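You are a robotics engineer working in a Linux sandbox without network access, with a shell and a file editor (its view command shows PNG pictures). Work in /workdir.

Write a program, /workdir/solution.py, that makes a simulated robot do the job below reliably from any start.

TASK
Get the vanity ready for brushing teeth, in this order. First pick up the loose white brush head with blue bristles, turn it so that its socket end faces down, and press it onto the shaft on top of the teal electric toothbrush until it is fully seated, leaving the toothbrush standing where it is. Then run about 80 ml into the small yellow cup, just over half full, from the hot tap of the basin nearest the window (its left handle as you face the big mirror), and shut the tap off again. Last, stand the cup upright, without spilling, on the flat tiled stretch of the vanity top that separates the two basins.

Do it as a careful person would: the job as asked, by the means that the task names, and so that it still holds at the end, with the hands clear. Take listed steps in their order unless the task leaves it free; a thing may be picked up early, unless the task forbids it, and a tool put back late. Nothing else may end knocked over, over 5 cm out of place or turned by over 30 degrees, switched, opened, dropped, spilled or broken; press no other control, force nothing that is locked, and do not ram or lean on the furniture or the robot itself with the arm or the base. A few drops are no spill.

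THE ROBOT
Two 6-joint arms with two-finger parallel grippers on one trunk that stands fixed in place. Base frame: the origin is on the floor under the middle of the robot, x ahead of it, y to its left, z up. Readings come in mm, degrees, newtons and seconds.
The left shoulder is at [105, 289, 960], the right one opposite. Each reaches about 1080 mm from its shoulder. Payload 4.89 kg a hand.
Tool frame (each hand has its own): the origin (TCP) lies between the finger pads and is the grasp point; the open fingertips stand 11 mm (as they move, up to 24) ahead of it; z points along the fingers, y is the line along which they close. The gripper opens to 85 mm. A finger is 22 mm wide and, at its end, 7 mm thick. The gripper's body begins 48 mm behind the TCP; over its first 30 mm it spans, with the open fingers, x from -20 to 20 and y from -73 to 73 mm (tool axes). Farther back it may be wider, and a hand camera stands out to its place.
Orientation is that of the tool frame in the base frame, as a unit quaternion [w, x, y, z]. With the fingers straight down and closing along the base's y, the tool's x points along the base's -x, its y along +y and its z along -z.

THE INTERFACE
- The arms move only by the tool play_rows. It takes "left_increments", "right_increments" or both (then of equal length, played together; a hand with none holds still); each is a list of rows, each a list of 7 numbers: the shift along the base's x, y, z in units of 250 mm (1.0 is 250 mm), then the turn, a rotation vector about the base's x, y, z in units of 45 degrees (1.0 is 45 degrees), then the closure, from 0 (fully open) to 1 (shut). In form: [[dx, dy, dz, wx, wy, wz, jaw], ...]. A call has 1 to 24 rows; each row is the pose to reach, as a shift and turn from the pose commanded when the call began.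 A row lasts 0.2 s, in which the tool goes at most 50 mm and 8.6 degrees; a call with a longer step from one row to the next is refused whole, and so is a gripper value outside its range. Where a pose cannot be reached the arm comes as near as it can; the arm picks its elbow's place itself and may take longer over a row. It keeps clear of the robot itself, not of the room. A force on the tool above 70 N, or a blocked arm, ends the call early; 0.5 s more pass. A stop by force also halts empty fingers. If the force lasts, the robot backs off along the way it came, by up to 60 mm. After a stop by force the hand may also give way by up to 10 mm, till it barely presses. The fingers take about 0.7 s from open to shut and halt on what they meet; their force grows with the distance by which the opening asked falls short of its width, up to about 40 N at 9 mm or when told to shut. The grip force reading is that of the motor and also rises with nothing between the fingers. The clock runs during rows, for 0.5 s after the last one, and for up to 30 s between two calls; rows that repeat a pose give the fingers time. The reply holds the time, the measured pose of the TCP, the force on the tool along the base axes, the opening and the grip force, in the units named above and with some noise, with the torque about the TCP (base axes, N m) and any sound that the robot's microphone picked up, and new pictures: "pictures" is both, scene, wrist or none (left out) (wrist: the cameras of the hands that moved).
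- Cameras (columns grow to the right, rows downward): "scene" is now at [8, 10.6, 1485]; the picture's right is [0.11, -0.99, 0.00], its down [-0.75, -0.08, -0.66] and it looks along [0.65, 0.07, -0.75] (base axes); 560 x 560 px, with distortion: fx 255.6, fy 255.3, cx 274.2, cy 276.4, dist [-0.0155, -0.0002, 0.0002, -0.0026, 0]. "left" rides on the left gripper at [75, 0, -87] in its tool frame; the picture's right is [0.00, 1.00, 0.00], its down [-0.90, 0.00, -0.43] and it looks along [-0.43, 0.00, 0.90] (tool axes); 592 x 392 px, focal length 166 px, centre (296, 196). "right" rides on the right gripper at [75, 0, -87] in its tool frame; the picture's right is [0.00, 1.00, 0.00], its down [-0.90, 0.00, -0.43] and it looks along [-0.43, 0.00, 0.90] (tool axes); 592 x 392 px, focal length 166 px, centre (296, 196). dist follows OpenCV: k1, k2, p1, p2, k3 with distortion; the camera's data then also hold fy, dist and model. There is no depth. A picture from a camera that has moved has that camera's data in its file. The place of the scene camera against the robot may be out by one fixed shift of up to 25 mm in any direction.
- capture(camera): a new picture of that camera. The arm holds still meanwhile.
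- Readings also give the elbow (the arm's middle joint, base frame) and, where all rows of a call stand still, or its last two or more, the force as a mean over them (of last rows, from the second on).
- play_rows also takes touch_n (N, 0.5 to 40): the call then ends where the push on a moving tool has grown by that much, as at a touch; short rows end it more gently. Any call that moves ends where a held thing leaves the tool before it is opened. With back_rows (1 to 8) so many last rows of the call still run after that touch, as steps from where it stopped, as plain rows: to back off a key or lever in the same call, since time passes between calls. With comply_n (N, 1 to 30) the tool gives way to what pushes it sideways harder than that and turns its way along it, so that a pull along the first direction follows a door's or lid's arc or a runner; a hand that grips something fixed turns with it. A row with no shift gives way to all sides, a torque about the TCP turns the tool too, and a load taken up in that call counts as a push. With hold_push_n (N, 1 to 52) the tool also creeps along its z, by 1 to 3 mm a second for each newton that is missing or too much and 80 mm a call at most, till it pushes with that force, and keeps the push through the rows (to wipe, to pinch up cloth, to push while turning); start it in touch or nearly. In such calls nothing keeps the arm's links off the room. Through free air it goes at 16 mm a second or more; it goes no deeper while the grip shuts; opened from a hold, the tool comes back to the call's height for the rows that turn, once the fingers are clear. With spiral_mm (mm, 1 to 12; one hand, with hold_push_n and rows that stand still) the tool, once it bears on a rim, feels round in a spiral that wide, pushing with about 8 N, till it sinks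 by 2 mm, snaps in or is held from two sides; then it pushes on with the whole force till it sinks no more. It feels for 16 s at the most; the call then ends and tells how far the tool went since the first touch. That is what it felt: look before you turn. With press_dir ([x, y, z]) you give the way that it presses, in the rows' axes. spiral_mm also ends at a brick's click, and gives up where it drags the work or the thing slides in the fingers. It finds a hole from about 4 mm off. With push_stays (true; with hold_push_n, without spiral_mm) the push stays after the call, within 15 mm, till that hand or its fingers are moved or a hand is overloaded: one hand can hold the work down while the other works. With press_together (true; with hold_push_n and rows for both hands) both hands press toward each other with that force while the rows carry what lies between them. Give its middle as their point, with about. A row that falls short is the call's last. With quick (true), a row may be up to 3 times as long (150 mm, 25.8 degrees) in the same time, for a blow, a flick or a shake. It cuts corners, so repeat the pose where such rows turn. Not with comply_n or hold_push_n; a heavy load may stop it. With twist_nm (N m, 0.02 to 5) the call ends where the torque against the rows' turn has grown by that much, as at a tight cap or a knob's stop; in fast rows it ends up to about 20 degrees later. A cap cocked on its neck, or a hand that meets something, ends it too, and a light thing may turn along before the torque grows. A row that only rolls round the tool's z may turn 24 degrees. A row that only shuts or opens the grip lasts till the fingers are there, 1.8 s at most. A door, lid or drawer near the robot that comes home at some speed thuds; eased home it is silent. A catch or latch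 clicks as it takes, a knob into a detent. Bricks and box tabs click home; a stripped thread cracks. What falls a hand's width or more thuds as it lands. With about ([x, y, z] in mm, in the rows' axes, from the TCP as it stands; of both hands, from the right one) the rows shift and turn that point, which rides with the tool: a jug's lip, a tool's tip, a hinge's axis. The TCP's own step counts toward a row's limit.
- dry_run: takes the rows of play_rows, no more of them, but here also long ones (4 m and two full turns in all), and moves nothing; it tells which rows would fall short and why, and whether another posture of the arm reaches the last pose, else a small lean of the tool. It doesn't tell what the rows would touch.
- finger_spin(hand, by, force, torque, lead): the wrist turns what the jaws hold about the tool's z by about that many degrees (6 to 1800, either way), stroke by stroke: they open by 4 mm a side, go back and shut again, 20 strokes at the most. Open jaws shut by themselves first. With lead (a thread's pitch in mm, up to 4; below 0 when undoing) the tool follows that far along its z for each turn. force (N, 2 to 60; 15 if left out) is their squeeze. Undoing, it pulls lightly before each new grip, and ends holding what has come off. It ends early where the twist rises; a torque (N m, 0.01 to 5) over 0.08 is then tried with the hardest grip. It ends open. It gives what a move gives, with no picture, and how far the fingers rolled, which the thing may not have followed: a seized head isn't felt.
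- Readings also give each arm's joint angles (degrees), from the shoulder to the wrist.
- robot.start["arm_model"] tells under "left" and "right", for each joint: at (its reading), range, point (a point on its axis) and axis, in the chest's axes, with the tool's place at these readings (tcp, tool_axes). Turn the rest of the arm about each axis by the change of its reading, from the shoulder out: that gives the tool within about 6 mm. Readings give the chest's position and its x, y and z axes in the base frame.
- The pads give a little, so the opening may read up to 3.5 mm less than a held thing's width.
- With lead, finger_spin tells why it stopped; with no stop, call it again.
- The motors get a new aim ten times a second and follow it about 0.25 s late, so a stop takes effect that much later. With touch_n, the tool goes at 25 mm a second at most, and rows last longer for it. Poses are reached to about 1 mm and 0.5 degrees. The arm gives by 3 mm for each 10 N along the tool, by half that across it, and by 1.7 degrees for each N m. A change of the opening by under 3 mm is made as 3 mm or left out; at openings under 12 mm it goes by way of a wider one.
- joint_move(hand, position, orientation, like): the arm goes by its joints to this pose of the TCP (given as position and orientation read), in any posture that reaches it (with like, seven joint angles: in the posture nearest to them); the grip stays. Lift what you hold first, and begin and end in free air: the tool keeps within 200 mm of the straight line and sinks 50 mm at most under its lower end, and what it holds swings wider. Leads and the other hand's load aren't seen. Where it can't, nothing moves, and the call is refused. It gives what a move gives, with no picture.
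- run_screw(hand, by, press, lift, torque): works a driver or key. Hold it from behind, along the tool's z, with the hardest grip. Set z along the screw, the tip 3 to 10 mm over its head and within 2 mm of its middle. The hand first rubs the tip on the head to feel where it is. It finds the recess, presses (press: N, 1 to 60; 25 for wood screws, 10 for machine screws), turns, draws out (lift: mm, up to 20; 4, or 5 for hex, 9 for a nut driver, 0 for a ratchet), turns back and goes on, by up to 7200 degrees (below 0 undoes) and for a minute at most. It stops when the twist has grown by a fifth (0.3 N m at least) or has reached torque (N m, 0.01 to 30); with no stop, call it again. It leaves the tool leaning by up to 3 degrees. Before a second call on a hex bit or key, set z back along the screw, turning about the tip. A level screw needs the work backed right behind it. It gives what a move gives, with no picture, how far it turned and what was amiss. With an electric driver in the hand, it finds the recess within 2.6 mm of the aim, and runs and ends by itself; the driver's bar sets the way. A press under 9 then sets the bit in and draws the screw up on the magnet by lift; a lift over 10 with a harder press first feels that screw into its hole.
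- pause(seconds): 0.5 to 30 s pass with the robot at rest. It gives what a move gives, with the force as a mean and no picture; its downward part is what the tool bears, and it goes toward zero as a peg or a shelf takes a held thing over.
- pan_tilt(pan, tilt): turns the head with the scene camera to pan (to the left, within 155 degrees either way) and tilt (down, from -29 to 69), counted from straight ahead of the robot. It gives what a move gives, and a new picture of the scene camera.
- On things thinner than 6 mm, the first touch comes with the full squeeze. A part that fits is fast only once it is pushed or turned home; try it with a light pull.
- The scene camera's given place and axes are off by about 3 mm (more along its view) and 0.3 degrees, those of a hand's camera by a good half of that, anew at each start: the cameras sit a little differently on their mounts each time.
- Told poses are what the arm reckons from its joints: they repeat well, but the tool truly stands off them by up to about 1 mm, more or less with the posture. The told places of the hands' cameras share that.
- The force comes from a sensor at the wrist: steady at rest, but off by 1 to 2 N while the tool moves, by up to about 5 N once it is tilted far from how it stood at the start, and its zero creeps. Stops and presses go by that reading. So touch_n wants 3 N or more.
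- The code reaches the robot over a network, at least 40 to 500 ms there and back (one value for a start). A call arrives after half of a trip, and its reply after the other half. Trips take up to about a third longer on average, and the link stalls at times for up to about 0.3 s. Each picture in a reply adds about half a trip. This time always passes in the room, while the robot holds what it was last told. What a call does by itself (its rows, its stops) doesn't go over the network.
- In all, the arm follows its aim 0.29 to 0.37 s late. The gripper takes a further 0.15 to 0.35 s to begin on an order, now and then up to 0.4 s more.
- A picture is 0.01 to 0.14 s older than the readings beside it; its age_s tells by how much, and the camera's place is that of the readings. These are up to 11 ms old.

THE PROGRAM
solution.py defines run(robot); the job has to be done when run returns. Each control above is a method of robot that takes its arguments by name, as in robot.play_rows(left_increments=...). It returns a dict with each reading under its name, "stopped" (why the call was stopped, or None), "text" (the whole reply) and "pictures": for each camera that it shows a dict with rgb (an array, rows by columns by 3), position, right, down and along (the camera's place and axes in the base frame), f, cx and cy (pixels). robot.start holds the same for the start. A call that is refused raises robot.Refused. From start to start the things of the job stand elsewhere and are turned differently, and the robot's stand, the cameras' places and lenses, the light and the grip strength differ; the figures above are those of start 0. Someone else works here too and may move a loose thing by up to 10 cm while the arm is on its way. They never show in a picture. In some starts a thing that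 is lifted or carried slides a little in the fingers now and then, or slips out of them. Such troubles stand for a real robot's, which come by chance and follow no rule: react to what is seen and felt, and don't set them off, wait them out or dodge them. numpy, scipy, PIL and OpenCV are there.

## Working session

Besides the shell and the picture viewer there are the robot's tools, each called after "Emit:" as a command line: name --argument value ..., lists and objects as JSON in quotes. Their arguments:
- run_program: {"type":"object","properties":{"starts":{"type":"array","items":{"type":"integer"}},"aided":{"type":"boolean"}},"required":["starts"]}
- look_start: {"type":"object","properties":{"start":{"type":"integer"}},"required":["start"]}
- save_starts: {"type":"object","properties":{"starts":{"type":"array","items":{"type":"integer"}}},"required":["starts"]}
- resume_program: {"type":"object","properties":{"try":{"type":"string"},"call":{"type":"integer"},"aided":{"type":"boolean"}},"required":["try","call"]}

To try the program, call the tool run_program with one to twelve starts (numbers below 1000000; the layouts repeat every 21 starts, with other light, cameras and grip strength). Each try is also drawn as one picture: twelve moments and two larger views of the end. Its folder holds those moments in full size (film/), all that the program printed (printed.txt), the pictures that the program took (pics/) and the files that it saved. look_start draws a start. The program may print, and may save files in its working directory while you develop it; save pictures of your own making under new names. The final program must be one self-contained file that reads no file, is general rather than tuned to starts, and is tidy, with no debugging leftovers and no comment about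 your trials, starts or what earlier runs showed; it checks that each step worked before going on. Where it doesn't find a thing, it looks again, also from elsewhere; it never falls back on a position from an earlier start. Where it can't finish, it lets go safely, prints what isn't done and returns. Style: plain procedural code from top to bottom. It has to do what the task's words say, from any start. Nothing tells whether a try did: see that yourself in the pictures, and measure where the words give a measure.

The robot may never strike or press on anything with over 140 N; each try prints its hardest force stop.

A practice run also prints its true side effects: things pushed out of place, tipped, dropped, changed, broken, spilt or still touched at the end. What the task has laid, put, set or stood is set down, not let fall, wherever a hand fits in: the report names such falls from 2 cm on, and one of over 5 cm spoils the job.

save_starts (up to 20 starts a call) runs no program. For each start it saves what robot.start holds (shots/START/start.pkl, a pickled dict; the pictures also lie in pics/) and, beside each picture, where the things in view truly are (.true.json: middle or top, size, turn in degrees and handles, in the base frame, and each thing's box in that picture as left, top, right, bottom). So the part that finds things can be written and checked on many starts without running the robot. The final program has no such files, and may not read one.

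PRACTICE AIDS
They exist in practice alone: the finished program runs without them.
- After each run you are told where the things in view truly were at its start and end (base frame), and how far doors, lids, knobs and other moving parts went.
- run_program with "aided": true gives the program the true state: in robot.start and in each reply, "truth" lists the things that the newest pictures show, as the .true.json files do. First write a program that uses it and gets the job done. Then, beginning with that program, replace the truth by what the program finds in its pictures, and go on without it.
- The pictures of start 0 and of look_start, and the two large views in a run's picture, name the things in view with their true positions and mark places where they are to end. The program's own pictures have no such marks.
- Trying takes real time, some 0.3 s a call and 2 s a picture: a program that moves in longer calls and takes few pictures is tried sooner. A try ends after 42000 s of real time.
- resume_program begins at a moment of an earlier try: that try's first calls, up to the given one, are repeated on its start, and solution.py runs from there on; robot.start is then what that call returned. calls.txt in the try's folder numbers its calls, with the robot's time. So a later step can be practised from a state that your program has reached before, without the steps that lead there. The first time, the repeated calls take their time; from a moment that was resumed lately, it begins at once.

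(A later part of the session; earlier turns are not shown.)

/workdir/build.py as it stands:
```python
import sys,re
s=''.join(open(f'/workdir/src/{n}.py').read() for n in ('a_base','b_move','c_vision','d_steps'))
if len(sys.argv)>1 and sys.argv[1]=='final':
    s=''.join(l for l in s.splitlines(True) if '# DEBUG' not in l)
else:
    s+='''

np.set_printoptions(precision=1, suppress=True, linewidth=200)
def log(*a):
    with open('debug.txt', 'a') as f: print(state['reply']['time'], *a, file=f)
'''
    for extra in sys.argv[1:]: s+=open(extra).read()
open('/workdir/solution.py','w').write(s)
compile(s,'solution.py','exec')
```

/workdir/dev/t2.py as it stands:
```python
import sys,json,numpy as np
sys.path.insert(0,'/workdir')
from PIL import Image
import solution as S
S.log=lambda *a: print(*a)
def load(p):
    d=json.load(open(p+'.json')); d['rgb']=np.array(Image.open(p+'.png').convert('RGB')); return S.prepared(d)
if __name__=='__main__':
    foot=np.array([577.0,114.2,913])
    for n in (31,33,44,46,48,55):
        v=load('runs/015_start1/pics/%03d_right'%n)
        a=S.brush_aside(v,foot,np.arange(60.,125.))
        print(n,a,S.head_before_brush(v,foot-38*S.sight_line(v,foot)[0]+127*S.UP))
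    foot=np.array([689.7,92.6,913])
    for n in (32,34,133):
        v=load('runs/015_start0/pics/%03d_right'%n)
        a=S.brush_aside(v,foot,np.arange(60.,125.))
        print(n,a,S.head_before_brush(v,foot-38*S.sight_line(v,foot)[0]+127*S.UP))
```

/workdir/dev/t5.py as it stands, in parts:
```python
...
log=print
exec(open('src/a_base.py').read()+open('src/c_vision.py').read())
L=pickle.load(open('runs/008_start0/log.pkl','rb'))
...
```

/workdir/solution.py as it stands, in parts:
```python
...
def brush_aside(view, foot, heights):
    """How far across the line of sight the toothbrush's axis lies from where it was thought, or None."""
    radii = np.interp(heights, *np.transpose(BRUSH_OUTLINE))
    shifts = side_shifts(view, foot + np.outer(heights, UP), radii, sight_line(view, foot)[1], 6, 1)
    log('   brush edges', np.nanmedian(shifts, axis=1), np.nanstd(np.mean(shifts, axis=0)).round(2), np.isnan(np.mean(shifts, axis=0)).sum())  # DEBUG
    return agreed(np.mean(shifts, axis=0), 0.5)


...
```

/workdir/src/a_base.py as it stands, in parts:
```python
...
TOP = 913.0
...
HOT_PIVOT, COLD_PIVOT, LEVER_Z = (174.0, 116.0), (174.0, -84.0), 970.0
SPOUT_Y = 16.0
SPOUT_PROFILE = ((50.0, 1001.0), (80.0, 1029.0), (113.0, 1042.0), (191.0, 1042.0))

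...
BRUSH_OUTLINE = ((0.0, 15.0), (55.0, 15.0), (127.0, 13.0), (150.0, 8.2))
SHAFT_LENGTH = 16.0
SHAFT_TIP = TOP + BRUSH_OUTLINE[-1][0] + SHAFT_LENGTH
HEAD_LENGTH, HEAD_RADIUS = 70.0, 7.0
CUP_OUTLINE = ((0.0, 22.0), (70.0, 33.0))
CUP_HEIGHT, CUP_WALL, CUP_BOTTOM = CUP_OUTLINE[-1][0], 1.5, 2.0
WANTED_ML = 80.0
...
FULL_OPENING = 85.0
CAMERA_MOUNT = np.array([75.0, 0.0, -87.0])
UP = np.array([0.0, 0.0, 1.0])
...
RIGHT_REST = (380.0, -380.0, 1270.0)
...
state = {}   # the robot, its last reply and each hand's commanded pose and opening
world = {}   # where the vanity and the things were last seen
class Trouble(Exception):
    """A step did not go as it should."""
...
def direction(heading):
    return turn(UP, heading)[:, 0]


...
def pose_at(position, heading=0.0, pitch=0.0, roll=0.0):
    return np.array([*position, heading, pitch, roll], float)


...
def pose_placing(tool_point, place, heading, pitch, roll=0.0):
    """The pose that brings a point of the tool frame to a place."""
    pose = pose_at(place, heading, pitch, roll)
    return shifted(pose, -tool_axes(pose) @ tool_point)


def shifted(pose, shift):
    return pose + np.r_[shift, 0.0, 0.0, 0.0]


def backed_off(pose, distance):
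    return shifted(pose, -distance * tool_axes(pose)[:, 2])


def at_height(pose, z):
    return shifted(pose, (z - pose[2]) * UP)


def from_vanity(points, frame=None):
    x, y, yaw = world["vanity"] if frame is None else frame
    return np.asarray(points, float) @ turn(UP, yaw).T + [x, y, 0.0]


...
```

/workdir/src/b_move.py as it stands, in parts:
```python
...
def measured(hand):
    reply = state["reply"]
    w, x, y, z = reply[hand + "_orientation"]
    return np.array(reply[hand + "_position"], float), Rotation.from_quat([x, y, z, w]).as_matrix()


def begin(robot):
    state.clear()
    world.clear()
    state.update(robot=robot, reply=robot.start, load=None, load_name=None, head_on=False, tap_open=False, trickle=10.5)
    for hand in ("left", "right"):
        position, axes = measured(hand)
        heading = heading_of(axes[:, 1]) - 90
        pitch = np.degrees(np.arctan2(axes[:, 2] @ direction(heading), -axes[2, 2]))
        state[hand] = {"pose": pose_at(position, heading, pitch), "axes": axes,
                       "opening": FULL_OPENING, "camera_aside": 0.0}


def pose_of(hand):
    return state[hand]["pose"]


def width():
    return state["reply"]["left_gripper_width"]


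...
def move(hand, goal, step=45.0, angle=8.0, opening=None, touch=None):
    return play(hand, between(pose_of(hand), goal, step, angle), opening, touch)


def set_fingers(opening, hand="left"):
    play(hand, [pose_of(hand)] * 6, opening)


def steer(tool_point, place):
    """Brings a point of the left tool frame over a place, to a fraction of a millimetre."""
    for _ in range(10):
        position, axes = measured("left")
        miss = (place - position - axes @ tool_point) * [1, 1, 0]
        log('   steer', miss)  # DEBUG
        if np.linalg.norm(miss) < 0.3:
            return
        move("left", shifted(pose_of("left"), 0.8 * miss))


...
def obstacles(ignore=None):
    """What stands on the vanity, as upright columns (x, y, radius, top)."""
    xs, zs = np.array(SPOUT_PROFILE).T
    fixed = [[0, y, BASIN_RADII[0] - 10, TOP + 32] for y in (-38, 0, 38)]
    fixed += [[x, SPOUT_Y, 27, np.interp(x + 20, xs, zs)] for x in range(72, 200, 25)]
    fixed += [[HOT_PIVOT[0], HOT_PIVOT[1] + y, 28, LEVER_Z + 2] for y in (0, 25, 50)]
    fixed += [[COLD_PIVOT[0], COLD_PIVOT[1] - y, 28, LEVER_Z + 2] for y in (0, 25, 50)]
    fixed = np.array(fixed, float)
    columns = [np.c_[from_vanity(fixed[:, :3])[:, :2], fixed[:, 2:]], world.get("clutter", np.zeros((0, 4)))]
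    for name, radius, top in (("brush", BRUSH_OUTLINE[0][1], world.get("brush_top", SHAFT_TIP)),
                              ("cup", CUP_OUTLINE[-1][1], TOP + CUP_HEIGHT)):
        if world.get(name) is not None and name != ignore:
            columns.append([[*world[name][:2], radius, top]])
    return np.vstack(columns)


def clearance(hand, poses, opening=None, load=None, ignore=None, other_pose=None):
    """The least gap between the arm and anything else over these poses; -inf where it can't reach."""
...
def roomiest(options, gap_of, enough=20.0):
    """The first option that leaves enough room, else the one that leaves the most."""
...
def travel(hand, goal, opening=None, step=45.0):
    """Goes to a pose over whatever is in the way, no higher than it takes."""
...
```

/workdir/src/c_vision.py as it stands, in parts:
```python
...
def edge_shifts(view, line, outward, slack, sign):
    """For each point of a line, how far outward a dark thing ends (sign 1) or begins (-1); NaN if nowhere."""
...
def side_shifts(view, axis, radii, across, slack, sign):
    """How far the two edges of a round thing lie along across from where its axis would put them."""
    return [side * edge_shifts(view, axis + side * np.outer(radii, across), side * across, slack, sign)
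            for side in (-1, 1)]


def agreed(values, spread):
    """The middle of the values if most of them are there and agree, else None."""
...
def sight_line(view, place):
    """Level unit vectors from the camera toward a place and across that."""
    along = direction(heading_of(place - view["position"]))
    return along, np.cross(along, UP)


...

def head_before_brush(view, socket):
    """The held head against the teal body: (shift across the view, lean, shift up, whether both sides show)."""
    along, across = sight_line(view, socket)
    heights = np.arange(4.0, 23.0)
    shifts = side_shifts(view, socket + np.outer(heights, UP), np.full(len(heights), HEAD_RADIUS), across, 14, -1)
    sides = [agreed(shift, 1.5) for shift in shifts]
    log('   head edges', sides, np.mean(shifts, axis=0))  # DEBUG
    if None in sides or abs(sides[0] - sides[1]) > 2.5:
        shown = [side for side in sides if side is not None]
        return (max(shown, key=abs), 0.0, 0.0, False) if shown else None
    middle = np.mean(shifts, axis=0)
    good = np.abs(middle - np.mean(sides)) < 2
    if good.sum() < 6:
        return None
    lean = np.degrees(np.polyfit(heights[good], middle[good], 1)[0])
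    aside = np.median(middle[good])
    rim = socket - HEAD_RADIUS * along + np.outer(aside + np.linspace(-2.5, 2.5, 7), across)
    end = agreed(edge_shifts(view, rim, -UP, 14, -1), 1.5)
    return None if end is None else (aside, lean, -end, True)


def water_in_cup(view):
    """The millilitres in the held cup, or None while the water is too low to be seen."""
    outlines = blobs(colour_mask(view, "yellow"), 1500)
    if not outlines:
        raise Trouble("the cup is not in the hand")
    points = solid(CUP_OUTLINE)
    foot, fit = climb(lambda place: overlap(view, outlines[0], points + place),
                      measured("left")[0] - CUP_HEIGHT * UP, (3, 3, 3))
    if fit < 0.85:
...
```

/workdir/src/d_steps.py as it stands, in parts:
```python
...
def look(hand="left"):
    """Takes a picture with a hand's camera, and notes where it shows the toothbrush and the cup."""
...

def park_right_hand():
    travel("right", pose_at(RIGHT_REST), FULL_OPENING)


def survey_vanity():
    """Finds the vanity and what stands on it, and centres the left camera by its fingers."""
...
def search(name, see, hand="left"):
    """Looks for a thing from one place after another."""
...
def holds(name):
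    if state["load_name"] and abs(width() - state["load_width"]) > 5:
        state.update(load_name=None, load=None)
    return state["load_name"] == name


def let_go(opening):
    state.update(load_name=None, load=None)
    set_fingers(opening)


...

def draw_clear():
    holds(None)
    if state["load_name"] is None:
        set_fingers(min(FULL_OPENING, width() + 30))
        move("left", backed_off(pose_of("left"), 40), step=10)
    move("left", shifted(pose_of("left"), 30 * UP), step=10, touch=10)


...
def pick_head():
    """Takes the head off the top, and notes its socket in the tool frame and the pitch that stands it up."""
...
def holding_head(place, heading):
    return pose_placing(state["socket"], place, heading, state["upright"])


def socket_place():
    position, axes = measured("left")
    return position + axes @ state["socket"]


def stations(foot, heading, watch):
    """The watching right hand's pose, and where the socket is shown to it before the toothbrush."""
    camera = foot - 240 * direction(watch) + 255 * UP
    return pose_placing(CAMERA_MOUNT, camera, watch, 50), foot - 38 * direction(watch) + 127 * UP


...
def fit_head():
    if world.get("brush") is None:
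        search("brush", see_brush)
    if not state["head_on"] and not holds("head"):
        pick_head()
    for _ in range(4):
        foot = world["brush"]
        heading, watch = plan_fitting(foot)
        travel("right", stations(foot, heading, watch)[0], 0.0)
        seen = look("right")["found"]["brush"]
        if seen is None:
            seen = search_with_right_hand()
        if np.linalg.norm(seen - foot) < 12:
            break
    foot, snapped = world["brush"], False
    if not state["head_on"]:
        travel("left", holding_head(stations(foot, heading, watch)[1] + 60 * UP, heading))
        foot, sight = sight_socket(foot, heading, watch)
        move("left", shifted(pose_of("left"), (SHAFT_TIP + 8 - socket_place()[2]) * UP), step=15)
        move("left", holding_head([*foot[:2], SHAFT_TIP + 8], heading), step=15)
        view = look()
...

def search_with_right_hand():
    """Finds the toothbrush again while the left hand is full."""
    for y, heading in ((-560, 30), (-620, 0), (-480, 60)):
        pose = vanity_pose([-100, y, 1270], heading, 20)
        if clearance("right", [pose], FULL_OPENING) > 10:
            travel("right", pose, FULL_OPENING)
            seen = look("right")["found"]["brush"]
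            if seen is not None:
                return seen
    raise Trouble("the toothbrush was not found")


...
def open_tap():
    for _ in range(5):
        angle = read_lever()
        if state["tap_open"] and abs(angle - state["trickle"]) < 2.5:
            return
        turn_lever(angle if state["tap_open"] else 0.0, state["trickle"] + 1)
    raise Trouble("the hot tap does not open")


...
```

```bash
cd /workdir && python - <<'EOF'
p='src/c_vision.py'; s=open(p).read()
a=s.index('def head_before_brush'); b=s.index('def water_in_cup')
s=s[:a]+'''def head_before_brush(view, socket):
    """The held head against the teal body: (shift across the view, lean, shift up or None), or None."""
    along, across = sight_line(view, socket)
    heights = np.arange(4.0, 23.0)
    shifts = side_shifts(view, socket + np.outer(heights, UP), np.full(len(heights), HEAD_RADIUS), across, 14, -1)
    middles = [agreed(shift, 1.5) for shift in shifts]
    log('   head edges', middles, np.isnan(shifts).sum(1))  # DEBUG
    shown = [middle for middle in middles if middle is not None]
    if not shown or np.ptp(shown) > 2.5:
        return None
    side, row = np.nonzero(np.abs(np.array(shifts) - np.mean(shown)) < 2)
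    slope, aside = np.polyfit(heights[row], np.array(shifts)[side, row], 1)
    rim = socket - HEAD_RADIUS * along + np.outer(aside + np.linspace(-2.5, 2.5, 7), across)
    end = agreed(edge_shifts(view, rim, -UP, 14, -1), 1.5)
    return aside, np.degrees(np.arctan(slope)), None if end is None else -end


'''+s[b:]
open(p,'w').write(s)
EOF
python build.py; python dev/t2.py | grep -v brush
```

```text
   head edges [np.float64(3.991699453996313), None] [ 0 19]
31 0.018850629435615846 (np.float64(4.880700022515935), np.float64(-3.912061734905483), np.float64(0.5868809030303439))
   head edges [np.float64(10.996573456971829), None] [ 0 19]
33 -0.1702613772633296 (np.float64(12.132085340195195), np.float64(-4.9919486976691845), None)
   head edges [np.float64(10.792119912747339), None] [ 0 19]
44 -0.15188020682981557 (np.float64(11.588791846318074), np.float64(-3.5068404734985923), np.float64(1.0305155256738363))
   head edges [np.float64(2.5345543193174493), None] [ 0 19]
46 -0.15830968431215553 (np.float64(2.8819298103733995), np.float64(-1.5306472673924387), np.float64(0.38692968671628414))
   head edges [np.float64(2.049366348962772), None] [ 0 19]
48 -0.10338141453022942 (np.float64(2.9984775967598036), np.float64(-4.175673603262646), np.float64(0.48278187016917123))
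   head edges [np.float64(1.4154192184040633), None] [ 0 19]
55 -0.10921481098857463 (np.float64(1.3416213155408356), np.float64(0.3252509962999121), np.float64(-0.7850982456000993))
   head edges [None, np.float64(-2.0989052490836095)] [13  0]
32 0.1972751820356441 (np.float64(-2.0063722013236047), np.float64(-0.5893676442944269), np.float64(-1.7510518022664119))
   head edges [np.float64(0.13947297581136134), np.float64(0.3181113212349695)] [0 0]
34 0.21908810426213368 (np.float64(0.19801408174224747), np.float64(0.13565000255818715), np.float64(-0.8666312454378866))
   head edges [np.float64(1.6705607304944519), np.float64(1.748198865101411)] [0 0]
133 0.4043022607100356 (np.float64(1.786811687828567), np.float64(-0.34126677184926696), np.float64(-0.13170339178445598))
```

```bash
cd /workdir && python - <<'EOF'
p='src/d_steps.py'; s=open(p).read()
a=s.index('def stations'); b=s.index('def search_with_right_hand')
s=s[:a]+'''def watch_pose(foot, watch):
    return pose_placing(CAMERA_MOUNT, foot - 240 * direction(watch) + 255 * UP, watch, 50)


def showing_place(foot, sight):
    """Where the socket stands out against the teal body for the watching camera."""
    return foot - 38 * sight + 127 * UP


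def plan_fitting(foot):
    """The headings of the holding and the watching hand."""
    def gap_of(headings):
        watcher, shown = watch_pose(foot, headings[1]), showing_place(foot, direction(headings[1]))
        tip = np.r_[foot[:2], SHAFT_TIP]
        poses = [holding_head(place, headings[0]) for place in (shown + 60 * UP, shown, tip, tip - 20 * UP)]
        return min(clearance("left", poses + [backed_off(poses[-1], 60)], 14.0, None, "brush", watcher),
                   clearance("right", [watcher], 0.0, other_pose=poses[1]))

    yaw = world["vanity"][2]
    options = [(yaw + heading, yaw + heading + apart) for apart in (90, 105, 75)
               for heading in (-45, -55, -35, -65, -25, -75, -15, -5)]
    return roomiest(options, gap_of, 15.0)


def watch_brush():
    """Sets the right camera on the toothbrush. Gives the holding hand's heading and the line of sight."""
    for _ in range(4):
        foot = world["brush"]
        heading, watch = plan_fitting(foot)
        travel("right", watch_pose(foot, watch), 0.0)
        view = look("right")
        if view["found"]["brush"] is None:
            search_with_right_hand()
        elif np.linalg.norm(world["brush"] - foot) < 15:
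            return heading, sight_line(view, world["brush"])[0]
    raise Trouble("the toothbrush does not stay in one place")


def sight_socket(foot, heading, sight):
    """Shows the held head to the right camera, sets the socket's place right and gives the toothbrush's."""
    ahead, guesses = direction(heading), [12, -24]
    travel("left", holding_head(showing_place(foot, sight) + 60 * UP, heading))
    for _ in range(9):
        move("left", holding_head(showing_place(foot, sight), heading), step=15)
        view = look("right")
        aside = brush_aside(view, foot, np.arange(60.0, 125.0))
        if aside is None:
            raise Trouble("the toothbrush is no longer where it was")
        sight, across = sight_line(view, foot)
        foot = foot + aside * across
        seen = head_before_brush(view, socket_place())
        log('   sight', round(aside, 2), seen)  # DEBUG
        if seen is None and not guesses:
            break
        shift, lean, rise = seen or (guesses.pop(0), 0.0, None)
        state["socket"] += (ahead * shift / (ahead @ across) + (rise or 0.0) * UP) @ measured("left")[1]
        if abs(lean) > 2.5:
            state["upright"] += lean / (ahead @ across)
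        elif rise is not None and abs(rise) < 4 and abs((socket_place() - foot) @ across) < 1.2:
            return foot
    raise Trouble("the head does not show before the toothbrush")


def sight_shaft(foot, heading, sight):
    """Carries the head over the shaft, and sets the toothbrush's place right by the holding hand's camera."""
    move("left", shifted(pose_of("left"), (SHAFT_TIP + 8 - socket_place()[2]) * UP), step=15)
    move("left", holding_head([*foot[:2], SHAFT_TIP + 8], heading), step=15)
    view = look()
    aside = brush_aside(view, foot, np.arange(110.0, 146.0))
    log('   holder', aside, foot, state['socket'], state['upright'])  # DEBUG
    if aside is None:
        raise Trouble("the toothbrush is no longer where it was")
    return foot + sight * aside / (sight @ sight_line(view, foot)[1])


def borne():
    return state["reply"]["left_force"][2]


def press_down(force, most_travel):
    """Goes down in small steps till the force is reached or the head has snapped home; tells whether so."""
    for _ in range(int(most_travel / 2.5)):
        seated = state["seated"]
        move("left", shifted(pose_of("left"), -2.5 * UP))
        log('   push', measured('left')[0][2], state['reply']['left_force'], [l for l in state['reply']['text'].split('\\n') if 'heard' in l])  # DEBUG
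        state["seated"] = seated or "snap" in state["reply"]["text"]
        if seated or borne() > force:
            return True
    return state["seated"]


def ease_off():
    move("left", at_height(pose_of("left"), measured("left")[0][2]), step=5)


def push_on(foot, heading):
    """Lowers the socket over the shaft, feeling round the aim if it meets the rim, and pushes it down."""
    ring = [direction(heading + angle) for angle in (0, 180, 90, -90, 45, -135, 135, -45)]
    for offset in [0 * UP] + [1.3 * way for way in ring]:
        move("left", shifted(pose_of("left"), (SHAFT_TIP + 6 - socket_place()[2]) * UP), step=5)
        steer(state["socket"], foot + offset)
        free = borne()
        move("left", shifted(pose_of("left"), -14 * UP), step=1.5, touch=3.5)
        log('   poke', offset, socket_place() - foot - (SHAFT_TIP - TOP) * UP, free, state['reply']['left_force'])  # DEBUG
        if socket_place()[2] > SHAFT_TIP - 2:
            continue
        if not press_down(free + 10, 13):
            break
        log('   depth', SHAFT_TIP - socket_place()[2])  # DEBUG
        if state["seated"] or 7 < SHAFT_TIP - socket_place()[2] < SHAFT_LENGTH:
            if not state["seated"]:
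                press_down(free + 34, 20)
            ease_off()
            return
    raise Trouble("the socket did not find the shaft")


def press_from_above(foot, heading):
    """Presses the head that sits on the shaft home with the side of the shut fingers."""
    side = np.array([11.0, 0.0, 6.0])
    home = pose_placing(side, [*foot[:2], SEATED_TOP], heading, 80)
    over = shifted(home, 25 * UP)
    travel("left", backed_off(over, 50), 0.0)
    move("left", over, step=15)
    steer(side, foot)
    free = borne()
    state["head_on"] = move("left", shifted(pose_of("left"), -32 * UP), step=2, touch=4)
    log('   top at', pose_of('left')[2] - home[2], measured('left')[0][2] - home[2])  # DEBUG
    if state["head_on"]:
        press_down(free + 50, 40)
        ease_off()
        log('   proud', pose_of('left')[2] - home[2])  # DEBUG
    move("left", over, step=8)
    move("left", backed_off(over, 60), step=20)
    if not state["seated"]:
        raise Trouble("the head does not go home" if state["head_on"] else "the head is not on the shaft")


def fit_head():
    if world.get("brush") is None:
        search("brush", see_brush)
    if not holds("head") and not state["head_on"]:
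        pick_head()
    heading, sight = watch_brush()
    foot = world["brush"]
    if holds("head"):
        state["head_on"] = False
        foot = sight_shaft(sight_socket(foot, heading, sight), heading, sight)
        state["head_on"] = True
        push_on(foot, heading)
        let_go(45.0)
        move("left", backed_off(pose_of("left"), 60), step=15)
    if not state["seated"]:
        press_from_above(foot, heading)
    if look("right")["found"]["brush"] is None:
        raise Trouble("the toothbrush is not seen standing")
    travel("right", pose_at(RIGHT_REST), FULL_OPENING)


'''+s[b:]
s=s.replace('''def park_right_hand():
    travel("right", pose_at(RIGHT_REST), FULL_OPENING)


''','')
s=s.replace('''            seen = look("right")["found"]["brush"]
            if seen is not None:
                return seen
    raise Trouble("the toothbrush was not found")''','''            if look("right")["found"]["brush"] is not None:
                return
    raise Trouble("the toothbrush was not found")''')
s=s.replace('''def draw_clear():
    holds(None)
    if state["load_name"] is None:
        set_fingers(min(FULL_OPENING, width() + 30))
''','''def draw_clear():
    if not holds("cup") and (not holds("head") or state["seated"]):
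        let_go(min(FULL_OPENING, width() + 30))
''')
s=s.replace('state["trickle"]','TRICKLE')
open(p,'w').write(s)
p='src/b_move.py'; s=open(p).read()
s=s.replace('''    state.update(robot=robot, reply=robot.start, load=None, load_name=None, head_on=False, tap_open=False, trickle=10.5)''','''    state.update(robot=robot, reply=robot.start, load=None, load_name=None,
                 head_on=False, seated=False, tap_open=False)''')
s=s.replace('''    for name, radius, top in (("brush", BRUSH_OUTLINE[0][1], world.get("brush_top", SHAFT_TIP)),''','''    for name, radius, top in (("brush", BRUSH_OUTLINE[0][1], brush_top),''')
s=s.replace('''    columns = [np.c_[from_vanity(fixed''','''    brush_top = SEATED_TOP + 8 if state["head_on"] and state["load_name"] != "head" else SHAFT_TIP
    columns = [np.c_[from_vanity(fixed''')
s=s.replace("if np.linalg.norm(miss) < 0.3:","if np.linalg.norm(miss) < 0.4:")
open(p,'w').write(s)
p='src/a_base.py'; s=open(p).read()
s=s.replace('''HEAD_LENGTH, HEAD_RADIUS = 70.0, 7.0
''','''HEAD_LENGTH, HEAD_RADIUS = 70.0, 7.0
SEATED_TOP = SHAFT_TIP - SHAFT_LENGTH + HEAD_LENGTH
''')
s=s.replace('''SPOUT_Y = 16.0
''','''TRICKLE = 10.5   # the lever's angle for a gentle stream
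SPOUT_Y = 16.0
''')
open(p,'w').write(s)
EOF
python build.py && python -m pyflakes solution.py 2>/dev/null; grep -n "stations\|push_home\|slip_on\|park_right" solution.py
```

```text
(no output)
```

Emit:
run_program --starts '[21,2,3,4,5,8,9,10,11,14]'

```text
start 21: the program ran to its end; ended at 667 s after 345 calls; force stops 0; side effects: none; picture: runs/016_start21/film.png
truly, at the start (base frame, mm): electric toothbrush middle [688.0, 89.0, 996.0], turned 119.0 degrees; rinse cup middle [775.0, 161.0, 948.0], turned 59.0 degrees; vanity top top [720.0, -60.0, 913.0], turned 0.0 degrees; grey cleaning cloth middle [529.0, 337.0, 926.0], its own corners [[425.0, 253.0, 867.0], [670.0, 289.0, 933.0], [667.0, 368.0, 895.0], [413.0, 414.0, 874.0]], 36% lying open; orange cleaning cloth middle [627.0, -101.0, 945.0], its own corners [[594.0, -234.0, 916.0], [742.0, -111.0, 916.0], [684.0, -11.0, 916.0], [494.0, -50.0, 916.0]], 57% lying open; worn toothbrush head middle [615.0, 187.0, 920.0], turned 90.0 degrees; dish soap bottle lid middle [694.0, -312.0, 1107.0], turned to -0.0 degrees (shut 0.0, open 150.0)
truly, at the end (base frame, mm): electric toothbrush middle [688.0, 89.0, 996.0], turned 119.0 degrees; rinse cup middle [775.0, 161.0, 948.0], turned 59.0 degrees; window side hot tap middle [887.0, 641.0, 959.0], turned to 5.4 degrees (shut 0.0, open 80.0); window side drain lift rod middle [921.0, 533.0, 973.0], slid to -0.0 (shut 0.0, open 24.0); window side cold tap middle [888.0, 424.0, 959.0], turned to 0.0 degrees (shut 0.0, open 80.0); dish soap bottle lid middle [694.0, -312.0, 1107.0], turned to -0.0 degrees (shut 0.0, open 150.0); window side drain stopper middle [685.0, 515.0, 801.0], slid to 0.0 (shut 0.0, open 8.0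); dish soap bottle middle [695.0, -312.0, 1008.0], turned -62.0 degrees
truly, parts that move: dish soap bottle lid turns from 0 (shut) to 150 (open) degrees: -0 at the start, -0 to -0 on the way, -0 at the end; window side cold tap turns from 0 (shut) to 80 (open) degrees: 0 at the start, 0 to 0 on the way, 0 at the end; window side hot tap turns from 0 (shut) to 80 (open) degrees: 0 at the start, 0 to 6 on the way, 5.4 at the end; electric toothbrush start button slides from 0 (shut) to 2 (open) mm: -0 at the start, -0 to -0 on the way, -0 at the end; window side drain stopper slides from 0 (shut) to 8 (open) mm: 0 at the start, 0 to 0 on the way, 0 at the end; window side top vanity drawer slides from 0 (shut) to 350 (open) mm: 0 at the start, 0 to 0 on the way, 0 at the end; window side drain lift rod slides from 0 (shut) to 24 (open) mm: -0 at the start, -0 to -0 on the way, -0 at the end
Trying again: the fingers did not close on the head
Trying again: the fingers did not close on the head
Trying again: the hot tap does not open
Trying again: the hot tap does not open
Trying again: the hot tap does not open
Trying again: the hot tap does not open
Stopped: the hot tap does not open
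Not done: filling the cup, standing the cup between the basins

start 2: the program ran to its end; ended at 213 s after 151 calls; force stops 0; side effects: none; picture: runs/016_start2/film.png
truly, at the start (base frame, mm): electric toothbrush middle [855.0, 16.0, 996.0], turned 142.0 degrees; rinse cup middle [815.0, 278.0, 948.0], turned -57.0 degrees; vanity top top [720.0, -10.0, 913.0], turned 0.0 degrees; grey cleaning cloth middle [529.0, 387.0, 926.0], its own corners [[425.0, 303.0, 867.0], [670.0, 339.0, 933.0], [667.0, 418.0, 895.0], [413.0, 464.0, 874.0]], 36% lying open; worn toothbrush head middle [615.0, 237.0, 920.0], turned 90.0 degrees; measuring tub lid middle [524.0, -888.0, 1118.0], turned -60.0 degrees
truly, at the end (base frame, mm): electric toothbrush middle [855.0, 16.0, 996.0], turned 142.0 degrees; rinse cup middle [861.0, 189.0, 948.0], turned -44.0 degrees; vanity top top [720.0, -10.0, 913.0], turned 0.0 degrees; worn toothbrush head middle [854.0, 14.0, 1098.0], turned -38.0 degrees; orange cleaning cloth middle [627.0, -51.0, 945.0], its own corners [[594.0, -184.0, 916.0], [742.0, -61.0, 916.0], [684.0, 39.0, 916.0], [494.0, 0.0, 916.0]], 57% lying open; electric toothbrush start button middle [865.0, 29.0, 1013.0], slid to -0.0 (shut 0.0, open 2.0); grey cleaning cloth middle [529.0, 387.0, 926.0], its own corners [[425.0, 303.0, 867.0], [670.0, 339.0, 933.0], [667.0, 418.0, 895.0], [413.0, 464.0, 874.0]], 36% lying open
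truly, parts that move: window side cold tap turns from 0 (shut) to 80 (open) degrees: 0 at the start, 0 to 0 on the way, 0 at the end; window side drain stopper slides from 0 (shut) to 8 (open) mm: 0 at the start, 0 to 0 on the way, 0 at the end; window side top vanity drawer slides from 0 (shut) to 350 (open) mm: 0 at the start, 0 to 0 on the way, 0 at the end; dish soap bottle lid turns from 0 (shut) to 150 (open) degrees: -0 at the start, -0 to -0 on the way, -0 at the end; electric toothbrush start button slides from 0 (shut) to 2 (open) mm: -0 at the start, -0 to -0 on the way, -0 at the end; window side drain lift rod slides from 0 (shut) to 24 (open) mm: -0 at the start, -0 to -0 on the way, -0 at the end; window side hot tap turns from 0 (shut) to 80 (open) degrees: 0 at the start, 0 to 11.2 on the way, 0 at the end
The cup holds about 78 ml.
Done.

start 3: the program ran to its end; ended at 68 s after 49 calls; force stops 0; side effects: power toothbrush/cap is still touched; picture: runs/016_start3/film.png
truly, at the start (base frame, mm): electric toothbrush middle [487.0, 211.0, 996.0], turned 137.0 degrees; rinse cup middle [715.0, 83.0, 948.0], turned -10.0 degrees; vanity top top [720.0, -60.0, 913.0], turned 0.0 degrees; orange cleaning cloth middle [627.0, -101.0, 945.0], its own corners [[594.0, -234.0, 916.0], [742.0, -111.0, 916.0], [684.0, -11.0, 916.0], [494.0, -50.0, 916.0]], 57% lying open; grey cleaning cloth middle [529.0, 337.0, 926.0], its own corners [[425.0, 253.0, 867.0], [670.0, 289.0, 933.0], [667.0, 368.0, 895.0], [413.0, 414.0, 874.0]], 36% lying open; worn toothbrush head middle [615.0, 187.0, 920.0], turned 90.0 degrees
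truly, at the end (base frame, mm): electric toothbrush middle [487.0, 211.0, 996.0], turned 137.0 degrees; rinse cup middle [715.0, 83.0, 948.0], turned -10.0 degrees; vanity top top [720.0, -60.0, 913.0], turned 0.0 degrees; worn toothbrush head middle [459.0, 184.0, 1072.0], turned -38.0 degrees; grey cleaning cloth middle [529.0, 337.0, 926.0], its own corners [[425.0, 253.0, 867.0], [670.0, 289.0, 933.0], [667.0, 368.0, 895.0], [413.0, 414.0, 874.0]], 36% lying open; orange cleaning cloth middle [627.0, -101.0, 945.0], its own corners [[594.0, -234.0, 916.0], [742.0, -111.0, 916.0], [684.0, -11.0, 916.0], [494.0, -50.0, 916.0]], 57% lying open
truly, parts that move: dish soap bottle lid turns from 0 (shut) to 150 (open) degrees: -0 at the start, -0 to -0 on the way, -0 at the end; window side cold tap turns from 0 (shut) to 80 (open) degrees: 0 at the start, 0 to 0 on the way, 0 at the end; window side hot tap turns from 0 (shut) to 80 (open) degrees: 0 at the start, 0 to 0 on the way, 0 at the end; electric toothbrush start button slides from 0 (shut) to 2 (open) mm: -0 at the start, -0 to -0 on the way, -0 at the end; window side drain stopper slides from 0 (shut) to 8 (open) mm: 0 at the start, 0 to 0 on the way, 0 at the end; window side top vanity drawer slides from 0 (shut) to 350 (open) mm: 0 at the start, 0 to 0 on the way, 0 at the end
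Trying again: the toothbrush is no longer where it was
Trying again: the toothbrush is no longer where it was
Trying again: the toothbrush is no longer where it was
Trying again: the toothbrush is no longer where it was
Stopped: the toothbrush is no longer where it was
Not done: fitting the brush head, filling the cup, standing the cup between the basins

start 4: the program ran to its end; ended at 82 s after 70 calls; force stops 0; side effects: power toothbrush/cap is still touched; picture: runs/016_start4/film.png
truly, at the start (base frame, mm): electric toothbrush middle [700.0, 89.0, 996.0], turned 64.0 degrees; rinse cup middle [716.0, 189.0, 948.0], turned -4.0 degrees; vanity top top [720.0, -10.0, 913.0], turned 0.0 degrees; grey cleaning cloth middle [529.0, 387.0, 926.0], its own corners [[425.0, 303.0, 867.0], [670.0, 339.0, 933.0], [667.0, 418.0, 895.0], [413.0, 464.0, 874.0]], 36% lying open; dish soap bottle lid middle [702.0, -262.0, 1107.0], turned to -0.0 degrees (shut 0.0, open 150.0); dish soap bottle middle [703.0, -262.0, 1008.0], turned -62.0 degrees; measuring tub lid middle [524.0, -888.0, 1118.0], turned -60.0 degrees; worn toothbrush head middle [615.0, 237.0, 920.0], turned 90.0 degrees
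truly, at the end (base frame, mm): electric toothbrush middle [700.0, 89.0, 996.0], turned 64.0 degrees; rinse cup middle [716.0, 189.0, 948.0], turned -4.0 degrees; vanity top top [720.0, -10.0, 913.0], turned 0.0 degrees; worn toothbrush head middle [711.0, 98.0, 1120.0], turned -21.0 degrees; orange cleaning cloth middle [627.0, -51.0, 945.0], its own corners [[594.0, -184.0, 916.0], [742.0, -61.0, 916.0], [684.0, 39.0, 916.0], [494.0, 0.0, 916.0]], 57% lying open; dish soap bottle lid middle [702.0, -262.0, 1107.0], turned to -0.0 degrees (shut 0.0, open 150.0); dish soap bottle middle [703.0, -262.0, 1008.0], turned -62.0 degrees; grey cleaning cloth middle [529.0, 387.0, 926.0], its own corners [[425.0, 303.0, 867.0], [670.0, 339.0, 933.0], [667.0, 418.0, 895.0], [413.0, 464.0, 874.0]], 36% lying open; window side cold tap middle [888.0, 474.0, 959.0], turned to 0.0 degrees (shut 0.0, open 80.0)
truly, parts that move: dish soap bottle lid turns from 0 (shut) to 150 (open) degrees: -0 at the start, -0 to -0 on the way, -0 at the end; window side cold tap turns from 0 (shut) to 80 (open) degrees: 0 at the start, 0 to 0 on the way, 0 at the end; window side drain stopper slides from 0 (shut) to 8 (open) mm: 0 at the start, 0 to 0 on the way, 0 at the end; window side top vanity drawer slides from 0 (shut) to 350 (open) mm: 0 at the start, 0 to 0 on the way, 0 at the end
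solution.py:619: RuntimeWarning: All-NaN slice encountered
  log('   brush edges', np.nanmedian(shifts, axis=1), np.nanstd(np.mean(shifts, axis=0)).round(2), np.isnan(np.mean(shifts, axis=0)).sum())  # DEBUG
  var = nanvar(a, axis=axis, dtype=dtype, out=out, ddof=ddof,
Trying again: the toothbrush is no longer where it was
Trying again: the toothbrush is no longer where it was
Trying again: the toothbrush is no longer where it was
Trying again: the toothbrush is no longer where it was
Stopped: the toothbrush is no longer where it was
Not done: fitting the brush head, filling the cup, standing the cup between the basins

start 5: the program ran to its end; ended at 589 s after 317 calls; force stops 0; side effects: none; picture: runs/016_start5/film.png
truly, at the start (base frame, mm): electric toothbrush middle [705.0, 148.0, 996.0], turned -37.0 degrees; rinse cup middle [795.0, 55.0, 948.0], turned 163.0 degrees; vanity top top [720.0, -60.0, 913.0], turned 0.0 degrees; grey cleaning cloth middle [529.0, 337.0, 926.0], its own corners [[425.0, 253.0, 867.0], [670.0, 289.0, 933.0], [667.0, 368.0, 895.0], [413.0, 414.0, 874.0]], 36% lying open; orange cleaning cloth middle [627.0, -101.0, 945.0], its own corners [[594.0, -234.0, 916.0], [742.0, -111.0, 916.0], [684.0, -11.0, 916.0], [494.0, -50.0, 916.0]], 57% lying open; window side safety outlet test button middle [700.0, 891.0, 1129.0], slid to -0.0 (shut 0.0, open 2.0); window side safety outlet reset button middle [700.0, 891.0, 1113.0], slid to -0.0 (shut 0.0, open 2.0); window side drain stopper middle [685.0, 515.0, 801.0], slid to 0.0 (shut 0.0, open 8.0); window side cold tap middle [888.0, 424.0, 959.0], turned to 0.0 degrees (shut 0.0, open 80.0)
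truly, at the end (base frame, mm): electric toothbrush middle [705.0, 148.0, 996.0], turned -37.0 degrees; rinse cup middle [795.0, 55.0, 948.0], turned 163.0 degrees; window side hot tap middle [886.0, 641.0, 959.0], turned to 11.7 degrees (shut 0.0, open 80.0); window side drain lift rod middle [921.0, 533.0, 973.0], slid to -0.0 (shut 0.0, open 24.0); window side cold tap middle [888.0, 424.0, 959.0], turned to 0.0 degrees (shut 0.0, open 80.0); window side drain stopper middle [685.0, 515.0, 801.0], slid to 0.0 (shut 0.0, open 8.0)
truly, parts that move: window side safety outlet test button slides from 0 (shut) to 2 (open) mm: -0 at the start, -0 to -0 on the way, -0 at the end; window side safety outlet reset button slides from 0 (shut) to 2 (open) mm: -0 at the start, -0 to -0 on the way, -0 at the end; window side drain stopper slides from 0 (shut) to 8 (open) mm: 0 at the start, 0 to 0 on the way, 0 at the end; window side cold tap turns from 0 (shut) to 80 (open) degrees: 0 at the start, 0 to 0 on the way, 0 at the end; window side hot tap turns from 0 (shut) to 80 (open) degrees: 0 at the start, 0 to 13.2 on the way, 11.7 at the end; dish soap bottle lid turns from 0 (shut) to 150 (open) degrees: -0 at the start, -0 to -0 on the way, -0 at the end; electric toothbrush start button slides from 0 (shut) to 2 (open) mm: -0 at the start, -0 to -0 on the way, -0 at the end; window side top vanity drawer slides from 0 (shut) to 350 (open) mm: 0 at the start, 0 to 0 on the way, 0 at the end
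Trying again: the hot tap does not open
Trying again: the hot tap does not open
Trying again: the hot tap does not open
Trying again: the hot tap does not open
Stopped: the hot tap does not open
Not done: filling the cup, standing the cup between the basins

start 8: the program ran to its end; ended at 216 s after 140 calls; force stops 0; side effects: none; picture: runs/016_start8/film.png
truly, at the start (base frame, mm): electric toothbrush middle [488.0, 171.0, 996.0], turned -114.0 degrees; rinse cup middle [833.0, 136.0, 948.0], turned 84.0 degrees; vanity top top [720.0, -60.0, 913.0], turned 0.0 degrees; grey cleaning cloth middle [529.0, 337.0, 926.0], its own corners [[425.0, 253.0, 867.0], [670.0, 289.0, 933.0], [667.0, 368.0, 895.0], [413.0, 414.0, 874.0]], 36% lying open; orange cleaning cloth middle [627.0, -101.0, 945.0], its own corners [[594.0, -234.0, 916.0], [742.0, -111.0, 916.0], [684.0, -11.0, 916.0], [494.0, -50.0, 916.0]], 57% lying open; worn toothbrush head middle [615.0, 187.0, 920.0], turned 90.0 degrees
truly, at the end (base frame, mm): electric toothbrush middle [488.0, 171.0, 996.0], turned -114.0 degrees; rinse cup middle [864.0, 135.0, 948.0], turned 103.0 degrees; vanity top top [720.0, -60.0, 913.0], turned 0.0 degrees; worn toothbrush head middle [487.0, 169.0, 1098.0], turned -37.0 degrees; orange cleaning cloth middle [627.0, -101.0, 945.0], its own corners [[594.0, -234.0, 916.0], [742.0, -111.0, 916.0], [684.0, -11.0, 916.0], [494.0, -50.0, 916.0]], 57% lying open; grey cleaning cloth middle [529.0, 337.0, 926.0], its own corners [[425.0, 253.0, 867.0], [670.0, 289.0, 933.0], [667.0, 368.0, 895.0], [413.0, 414.0, 874.0]], 36% lying open; dish soap bottle lid middle [777.0, -344.0, 1107.0], turned to -0.0 degrees (shut 0.0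, open 150.0)
truly, parts that move: dish soap bottle lid turns from 0 (shut) to 150 (open) degrees: -0 at the start, -0 to -0 on the way, -0 at the end; window side cold tap turns from 0 (shut) to 80 (open) degrees: 0 at the start, 0 to 0 on the way, 0 at the end; window side hot tap turns from 0 (shut) to 80 (open) degrees: 0 at the start, 0 to 11.1 on the way, 0 at the end; electric toothbrush start button slides from 0 (shut) to 2 (open) mm: -0 at the start, -0 to -0 on the way, -0 at the end; window side drain stopper slides from 0 (shut) to 8 (open) mm: 0 at the start, 0 to 0 on the way, 0 at the end; window side top vanity drawer slides from 0 (shut) to 350 (open) mm: 0 at the start, 0 to 0 on the way, 0 at the end; window side drain lift rod slides from 0 (shut) to 24 (open) mm: -0 at the start, -0 to -0 on the way, -0 at the end
The cup holds about 84 ml.
Done.

start 9: the program ran to its end; ended at 219 s after 125 calls; force stops 0; side effects: none; picture: runs/016_start9/film.png
truly, at the start (base frame, mm): electric toothbrush middle [466.0, 81.0, 996.0], turned -48.0 degrees; rinse cup middle [761.0, 260.0, 948.0], turned -127.0 degrees; vanity top top [670.0, -10.0, 913.0], turned 0.0 degrees; grey cleaning cloth middle [479.0, 387.0, 926.0], its own corners [[375.0, 303.0, 867.0], [620.0, 339.0, 933.0], [617.0, 418.0, 895.0], [363.0, 464.0, 874.0]], 36% lying open; orange cleaning cloth middle [577.0, -51.0, 945.0], its own corners [[544.0, -184.0, 916.0], [692.0, -61.0, 916.0], [634.0, 39.0, 916.0], [444.0, 0.0, 916.0]], 57% lying open; worn toothbrush head middle [565.0, 237.0, 920.0], turned 90.0 degrees
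truly, at the end (base frame, mm): electric toothbrush middle [466.0, 81.0, 996.0], turned -47.0 degrees; rinse cup middle [819.0, 187.0, 948.0], turned -132.0 degrees; vanity top top [670.0, -10.0, 913.0], turned 0.0 degrees; worn toothbrush head middle [465.0, 79.0, 1098.0], turned -36.0 degrees; electric toothbrush start button middle [454.0, 71.0, 1013.0], slid to -0.0 (shut 0.0, open 2.0); orange cleaning cloth middle [577.0, -51.0, 945.0], its own corners [[544.0, -184.0, 916.0], [692.0, -61.0, 916.0], [634.0, 39.0, 916.0], [444.0, 0.0, 916.0]], 57% lying open; grey cleaning cloth middle [479.0, 387.0, 926.0], its own corners [[375.0, 303.0, 867.0], [620.0, 339.0, 933.0], [617.0, 418.0, 895.0], [363.0, 464.0, 874.0]], 36% lying open; dish soap bottle lid middle [751.0, -262.0, 1107.0], turned to -0.0 degrees (shut 0.0, open 150.0)
truly, parts that move: dish soap bottle lid turns from 0 (shut) to 150 (open) degrees: -0 at the start, -0 to -0 on the way, -0 at the end; window side cold tap turns from 0 (shut) to 80 (open) degrees: 0 at the start, 0 to 0 on the way, 0 at the end; window side drain stopper slides from 0 (shut) to 8 (open) mm: 0 at the start, 0 to 0 on the way, 0 at the end; window side top vanity drawer slides from 0 (shut) to 350 (open) mm: 0 at the start, 0 to 0 on the way, 0 at the end; electric toothbrush start button slides from 0 (shut) to 2 (open) mm: -0 at the start, -0 to -0 on the way, -0 at the end; window side drain lift rod slides from 0 (shut) to 24 (open) mm: -0 at the start, -0 to -0 on the way, -0 at the end; window side hot tap turns from 0 (shut) to 80 (open) degrees: 0 at the start, 0 to 10.8 on the way, 0 at the end
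The cup holds about 78 ml.
Done.

start 10: the program ran to its end; ended at 82 s after 49 calls; force stops 0; side effects: power toothbrush/cap is still touched; picture: runs/016_start10/film.png
truly, at the start (base frame, mm): electric toothbrush middle [795.0, -83.0, 996.0], turned -115.0 degrees; rinse cup middle [725.0, 119.0, 948.0], turned 66.0 degrees; grey cleaning cloth middle [529.0, 337.0, 926.0], its own corners [[425.0, 253.0, 867.0], [670.0, 289.0, 933.0], [667.0, 368.0, 895.0], [413.0, 414.0, 874.0]], 36% lying open; measuring tub lid middle [524.0, -938.0, 1118.0], turned -60.0 degrees
truly, at the end (base frame, mm): electric toothbrush middle [795.0, -83.0, 996.0], turned -115.0 degrees; rinse cup middle [725.0, 119.0, 948.0], turned 66.0 degrees; vanity top top [720.0, -60.0, 913.0], turned 0.0 degrees; worn toothbrush head middle [759.0, -98.0, 1073.0], turned -62.0 degrees; electric toothbrush start button middle [781.0, -76.0, 1013.0], slid to -0.0 (shut 0.0, open 2.0); orange cleaning cloth middle [627.0, -101.0, 945.0], its own corners [[594.0, -234.0, 916.0], [742.0, -111.0, 916.0], [684.0, -11.0, 916.0], [494.0, -50.0, 916.0]], 57% lying open; dish soap bottle lid middle [841.0, -312.0, 1107.0], turned to -0.0 degrees (shut 0.0, open 150.0); dish soap bottle middle [842.0, -312.0, 1008.0], turned -62.0 degrees
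truly, parts that move: window side cold tap turns from 0 (shut) to 80 (open) degrees: 0 at the start, 0 to 0 on the way, 0 at the end; window side hot tap turns from 0 (shut) to 80 (open) degrees: 0 at the start, 0 to 0 on the way, 0 at the end; electric toothbrush start button slides from 0 (shut) to 2 (open) mm: -0 at the start, -0 to -0 on the way, -0 at the end; window side drain stopper slides from 0 (shut) to 8 (open) mm: 0 at the start, 0 to 0 on the way, 0 at the end; window side top vanity drawer slides from 0 (shut) to 350 (open) mm: 0 at the start, 0 to 0 on the way, 0 at the end; dish soap bottle lid turns from 0 (shut) to 150 (open) degrees: -0 at the start, -0 to -0 on the way, -0 at the end; window side drain lift rod slides from 0 (shut) to 24 (open) mm: -0 at the start, -0 to -0 on the way, -0 at the end
Trying again: the toothbrush is no longer where it was
Trying again: the toothbrush is no longer where it was
Trying again: the toothbrush is no longer where it was
Trying again: the toothbrush is no longer where it was
Stopped: the toothbrush is no longer where it was
Not done: fitting the brush head, filling the cup, standing the cup between the basins

start 11: the program ran to its end; ended at 261 s after 138 calls; force stops 0; side effects: none; picture: runs/016_start11/film.png
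truly, at the start (base frame, mm): electric toothbrush middle [511.0, 123.0, 996.0], turned -160.0 degrees; rinse cup middle [793.0, 149.0, 948.0], turned -76.0 degrees; vanity top top [670.0, -60.0, 913.0], turned 0.0 degrees; electric toothbrush start button middle [506.0, 138.0, 1013.0], slid to -0.0 (shut 0.0, open 2.0); grey cleaning cloth middle [479.0, 337.0, 926.0], its own corners [[375.0, 253.0, 867.0], [620.0, 289.0, 933.0], [617.0, 368.0, 895.0], [363.0, 414.0, 874.0]], 36% lying open; orange cleaning cloth middle [577.0, -101.0, 945.0], its own corners [[544.0, -234.0, 916.0], [692.0, -111.0, 916.0], [634.0, -11.0, 916.0], [444.0, -50.0, 916.0]], 57% lying open; worn toothbrush head middle [565.0, 187.0, 920.0], turned 90.0 degrees
truly, at the end (base frame, mm): electric toothbrush middle [510.0, 123.0, 996.0], turned -160.0 degrees; rinse cup middle [817.0, 142.0, 948.0], turned -76.0 degrees; vanity top top [670.0, -60.0, 913.0], turned 0.0 degrees; worn toothbrush head middle [509.0, 121.0, 1098.0], turned -26.0 degrees; orange cleaning cloth middle [577.0, -101.0, 945.0], its own corners [[544.0, -234.0, 916.0], [692.0, -111.0, 916.0], [634.0, -11.0, 916.0], [444.0, -50.0, 916.0]], 57% lying open; grey cleaning cloth middle [479.0, 337.0, 926.0], its own corners [[375.0, 253.0, 867.0], [620.0, 289.0, 933.0], [617.0, 368.0, 895.0], [363.0, 414.0, 874.0]], 36% lying open; dish soap bottle lid middle [762.0, -312.0, 1107.0], turned to -0.0 degrees (shut 0.0, open 150.0)
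truly, parts that move: electric toothbrush start button slides from 0 (shut) to 2 (open) mm: -0 at the start, -0 to -0 on the way, -0 at the end; dish soap bottle lid turns from 0 (shut) to 150 (open) degrees: -0 at the start, -0 to -0 on the way, -0 at the end; window side cold tap turns from 0 (shut) to 80 (open) degrees: 0 at the start, 0 to 0 on the way, 0 at the end; window side hot tap turns from 0 (shut) to 80 (open) degrees: 0 at the start, 0 to 9.8 on the way, 0 at the end; window side drain stopper slides from 0 (shut) to 8 (open) mm: 0 at the start, 0 to 0 on the way, 0 at the end; window side top vanity drawer slides from 0 (shut) to 350 (open) mm: 0 at the start, 0 to 0 on the way, 0 at the end; window side drain lift rod slides from 0 (shut) to 24 (open) mm: -0 at the start, -0 to -0 on the way, -0 at the end
The cup holds about 91 ml.
Done.

start 14: the program ran to its end; ended at 258 s after 160 calls; force stops 0; side effects: cup tipped; picture: runs/016_start14/film.png
truly, at the start (base frame, mm): electric toothbrush middle [700.0, 195.0, 996.0], turned -11.0 degrees; rinse cup middle [757.0, 83.0, 948.0], turned -162.0 degrees; vanity top top [670.0, -60.0, 913.0], turned 0.0 degrees; grey cleaning cloth middle [479.0, 337.0, 926.0], its own corners [[375.0, 253.0, 867.0], [620.0, 289.0, 933.0], [617.0, 368.0, 895.0], [363.0, 414.0, 874.0]], 36% lying open; orange cleaning cloth middle [577.0, -101.0, 945.0], its own corners [[544.0, -234.0, 916.0], [692.0, -111.0, 916.0], [634.0, -11.0, 916.0], [444.0, -50.0, 916.0]], 57% lying open; worn toothbrush head middle [565.0, 187.0, 920.0], turned 90.0 degrees
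truly, at the end (base frame, mm): electric toothbrush middle [700.0, 195.0, 996.0], turned -11.0 degrees; rinse cup middle [793.0, 65.0, 940.0], turned -105.0 degrees; vanity top top [670.0, -60.0, 913.0], turned 0.0 degrees; worn toothbrush head middle [698.0, 193.0, 1098.0], turned -38.0 degrees; electric toothbrush start button middle [697.0, 179.0, 1013.0], slid to -0.0 (shut 0.0, open 2.0); orange cleaning cloth middle [577.0, -101.0, 945.0], its own corners [[544.0, -234.0, 916.0], [692.0, -111.0, 916.0], [634.0, -11.0, 916.0], [444.0, -50.0, 916.0]], 57% lying open; window side cold tap middle [838.0, 424.0, 959.0], turned to 0.0 degrees (shut 0.0, open 80.0); grey cleaning cloth middle [479.0, 337.0, 926.0], its own corners [[375.0, 253.0, 867.0], [620.0, 289.0, 933.0], [617.0, 368.0, 895.0], [363.0, 414.0, 874.0]], 36% lying open
truly, parts that move: window side cold tap turns from 0 (shut) to 80 (open) degrees: 0 at the start, 0 to 0 on the way, 0 at the end; window side hot tap turns from 0 (shut) to 80 (open) degrees: 0 at the start, 0 to 10.1 on the way, 10.1 at the end; electric toothbrush start button slides from 0 (shut) to 2 (open) mm: -0 at the start, -0 to -0 on the way, -0 at the end; window side drain stopper slides from 0 (shut) to 8 (open) mm: 0 at the start, 0 to 0 on the way, 0 at the end; window side top vanity drawer slides from 0 (shut) to 350 (open) mm: 0 at the start, 0 to 0 on the way, 0 at the end; window side drain lift rod slides from 0 (shut) to 24 (open) mm: -0 at the start, -0 to -0 on the way, -0 at the end; dish soap bottle lid turns from 0 (shut) to 150 (open) degrees: -0 at the start, -0 to -0 on the way, -0 at the end
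Trying again: stopped in row 11 (left hand): the held thing left the tool; the commanded pose is now the measured one
Trying again: the cup does not stay in one place
Trying again: the cup does not stay in one place
Trying again: the cup does not stay in one place
Stopped: the cup does not stay in one place
Not done: filling the cup, standing the cup between the basins
```

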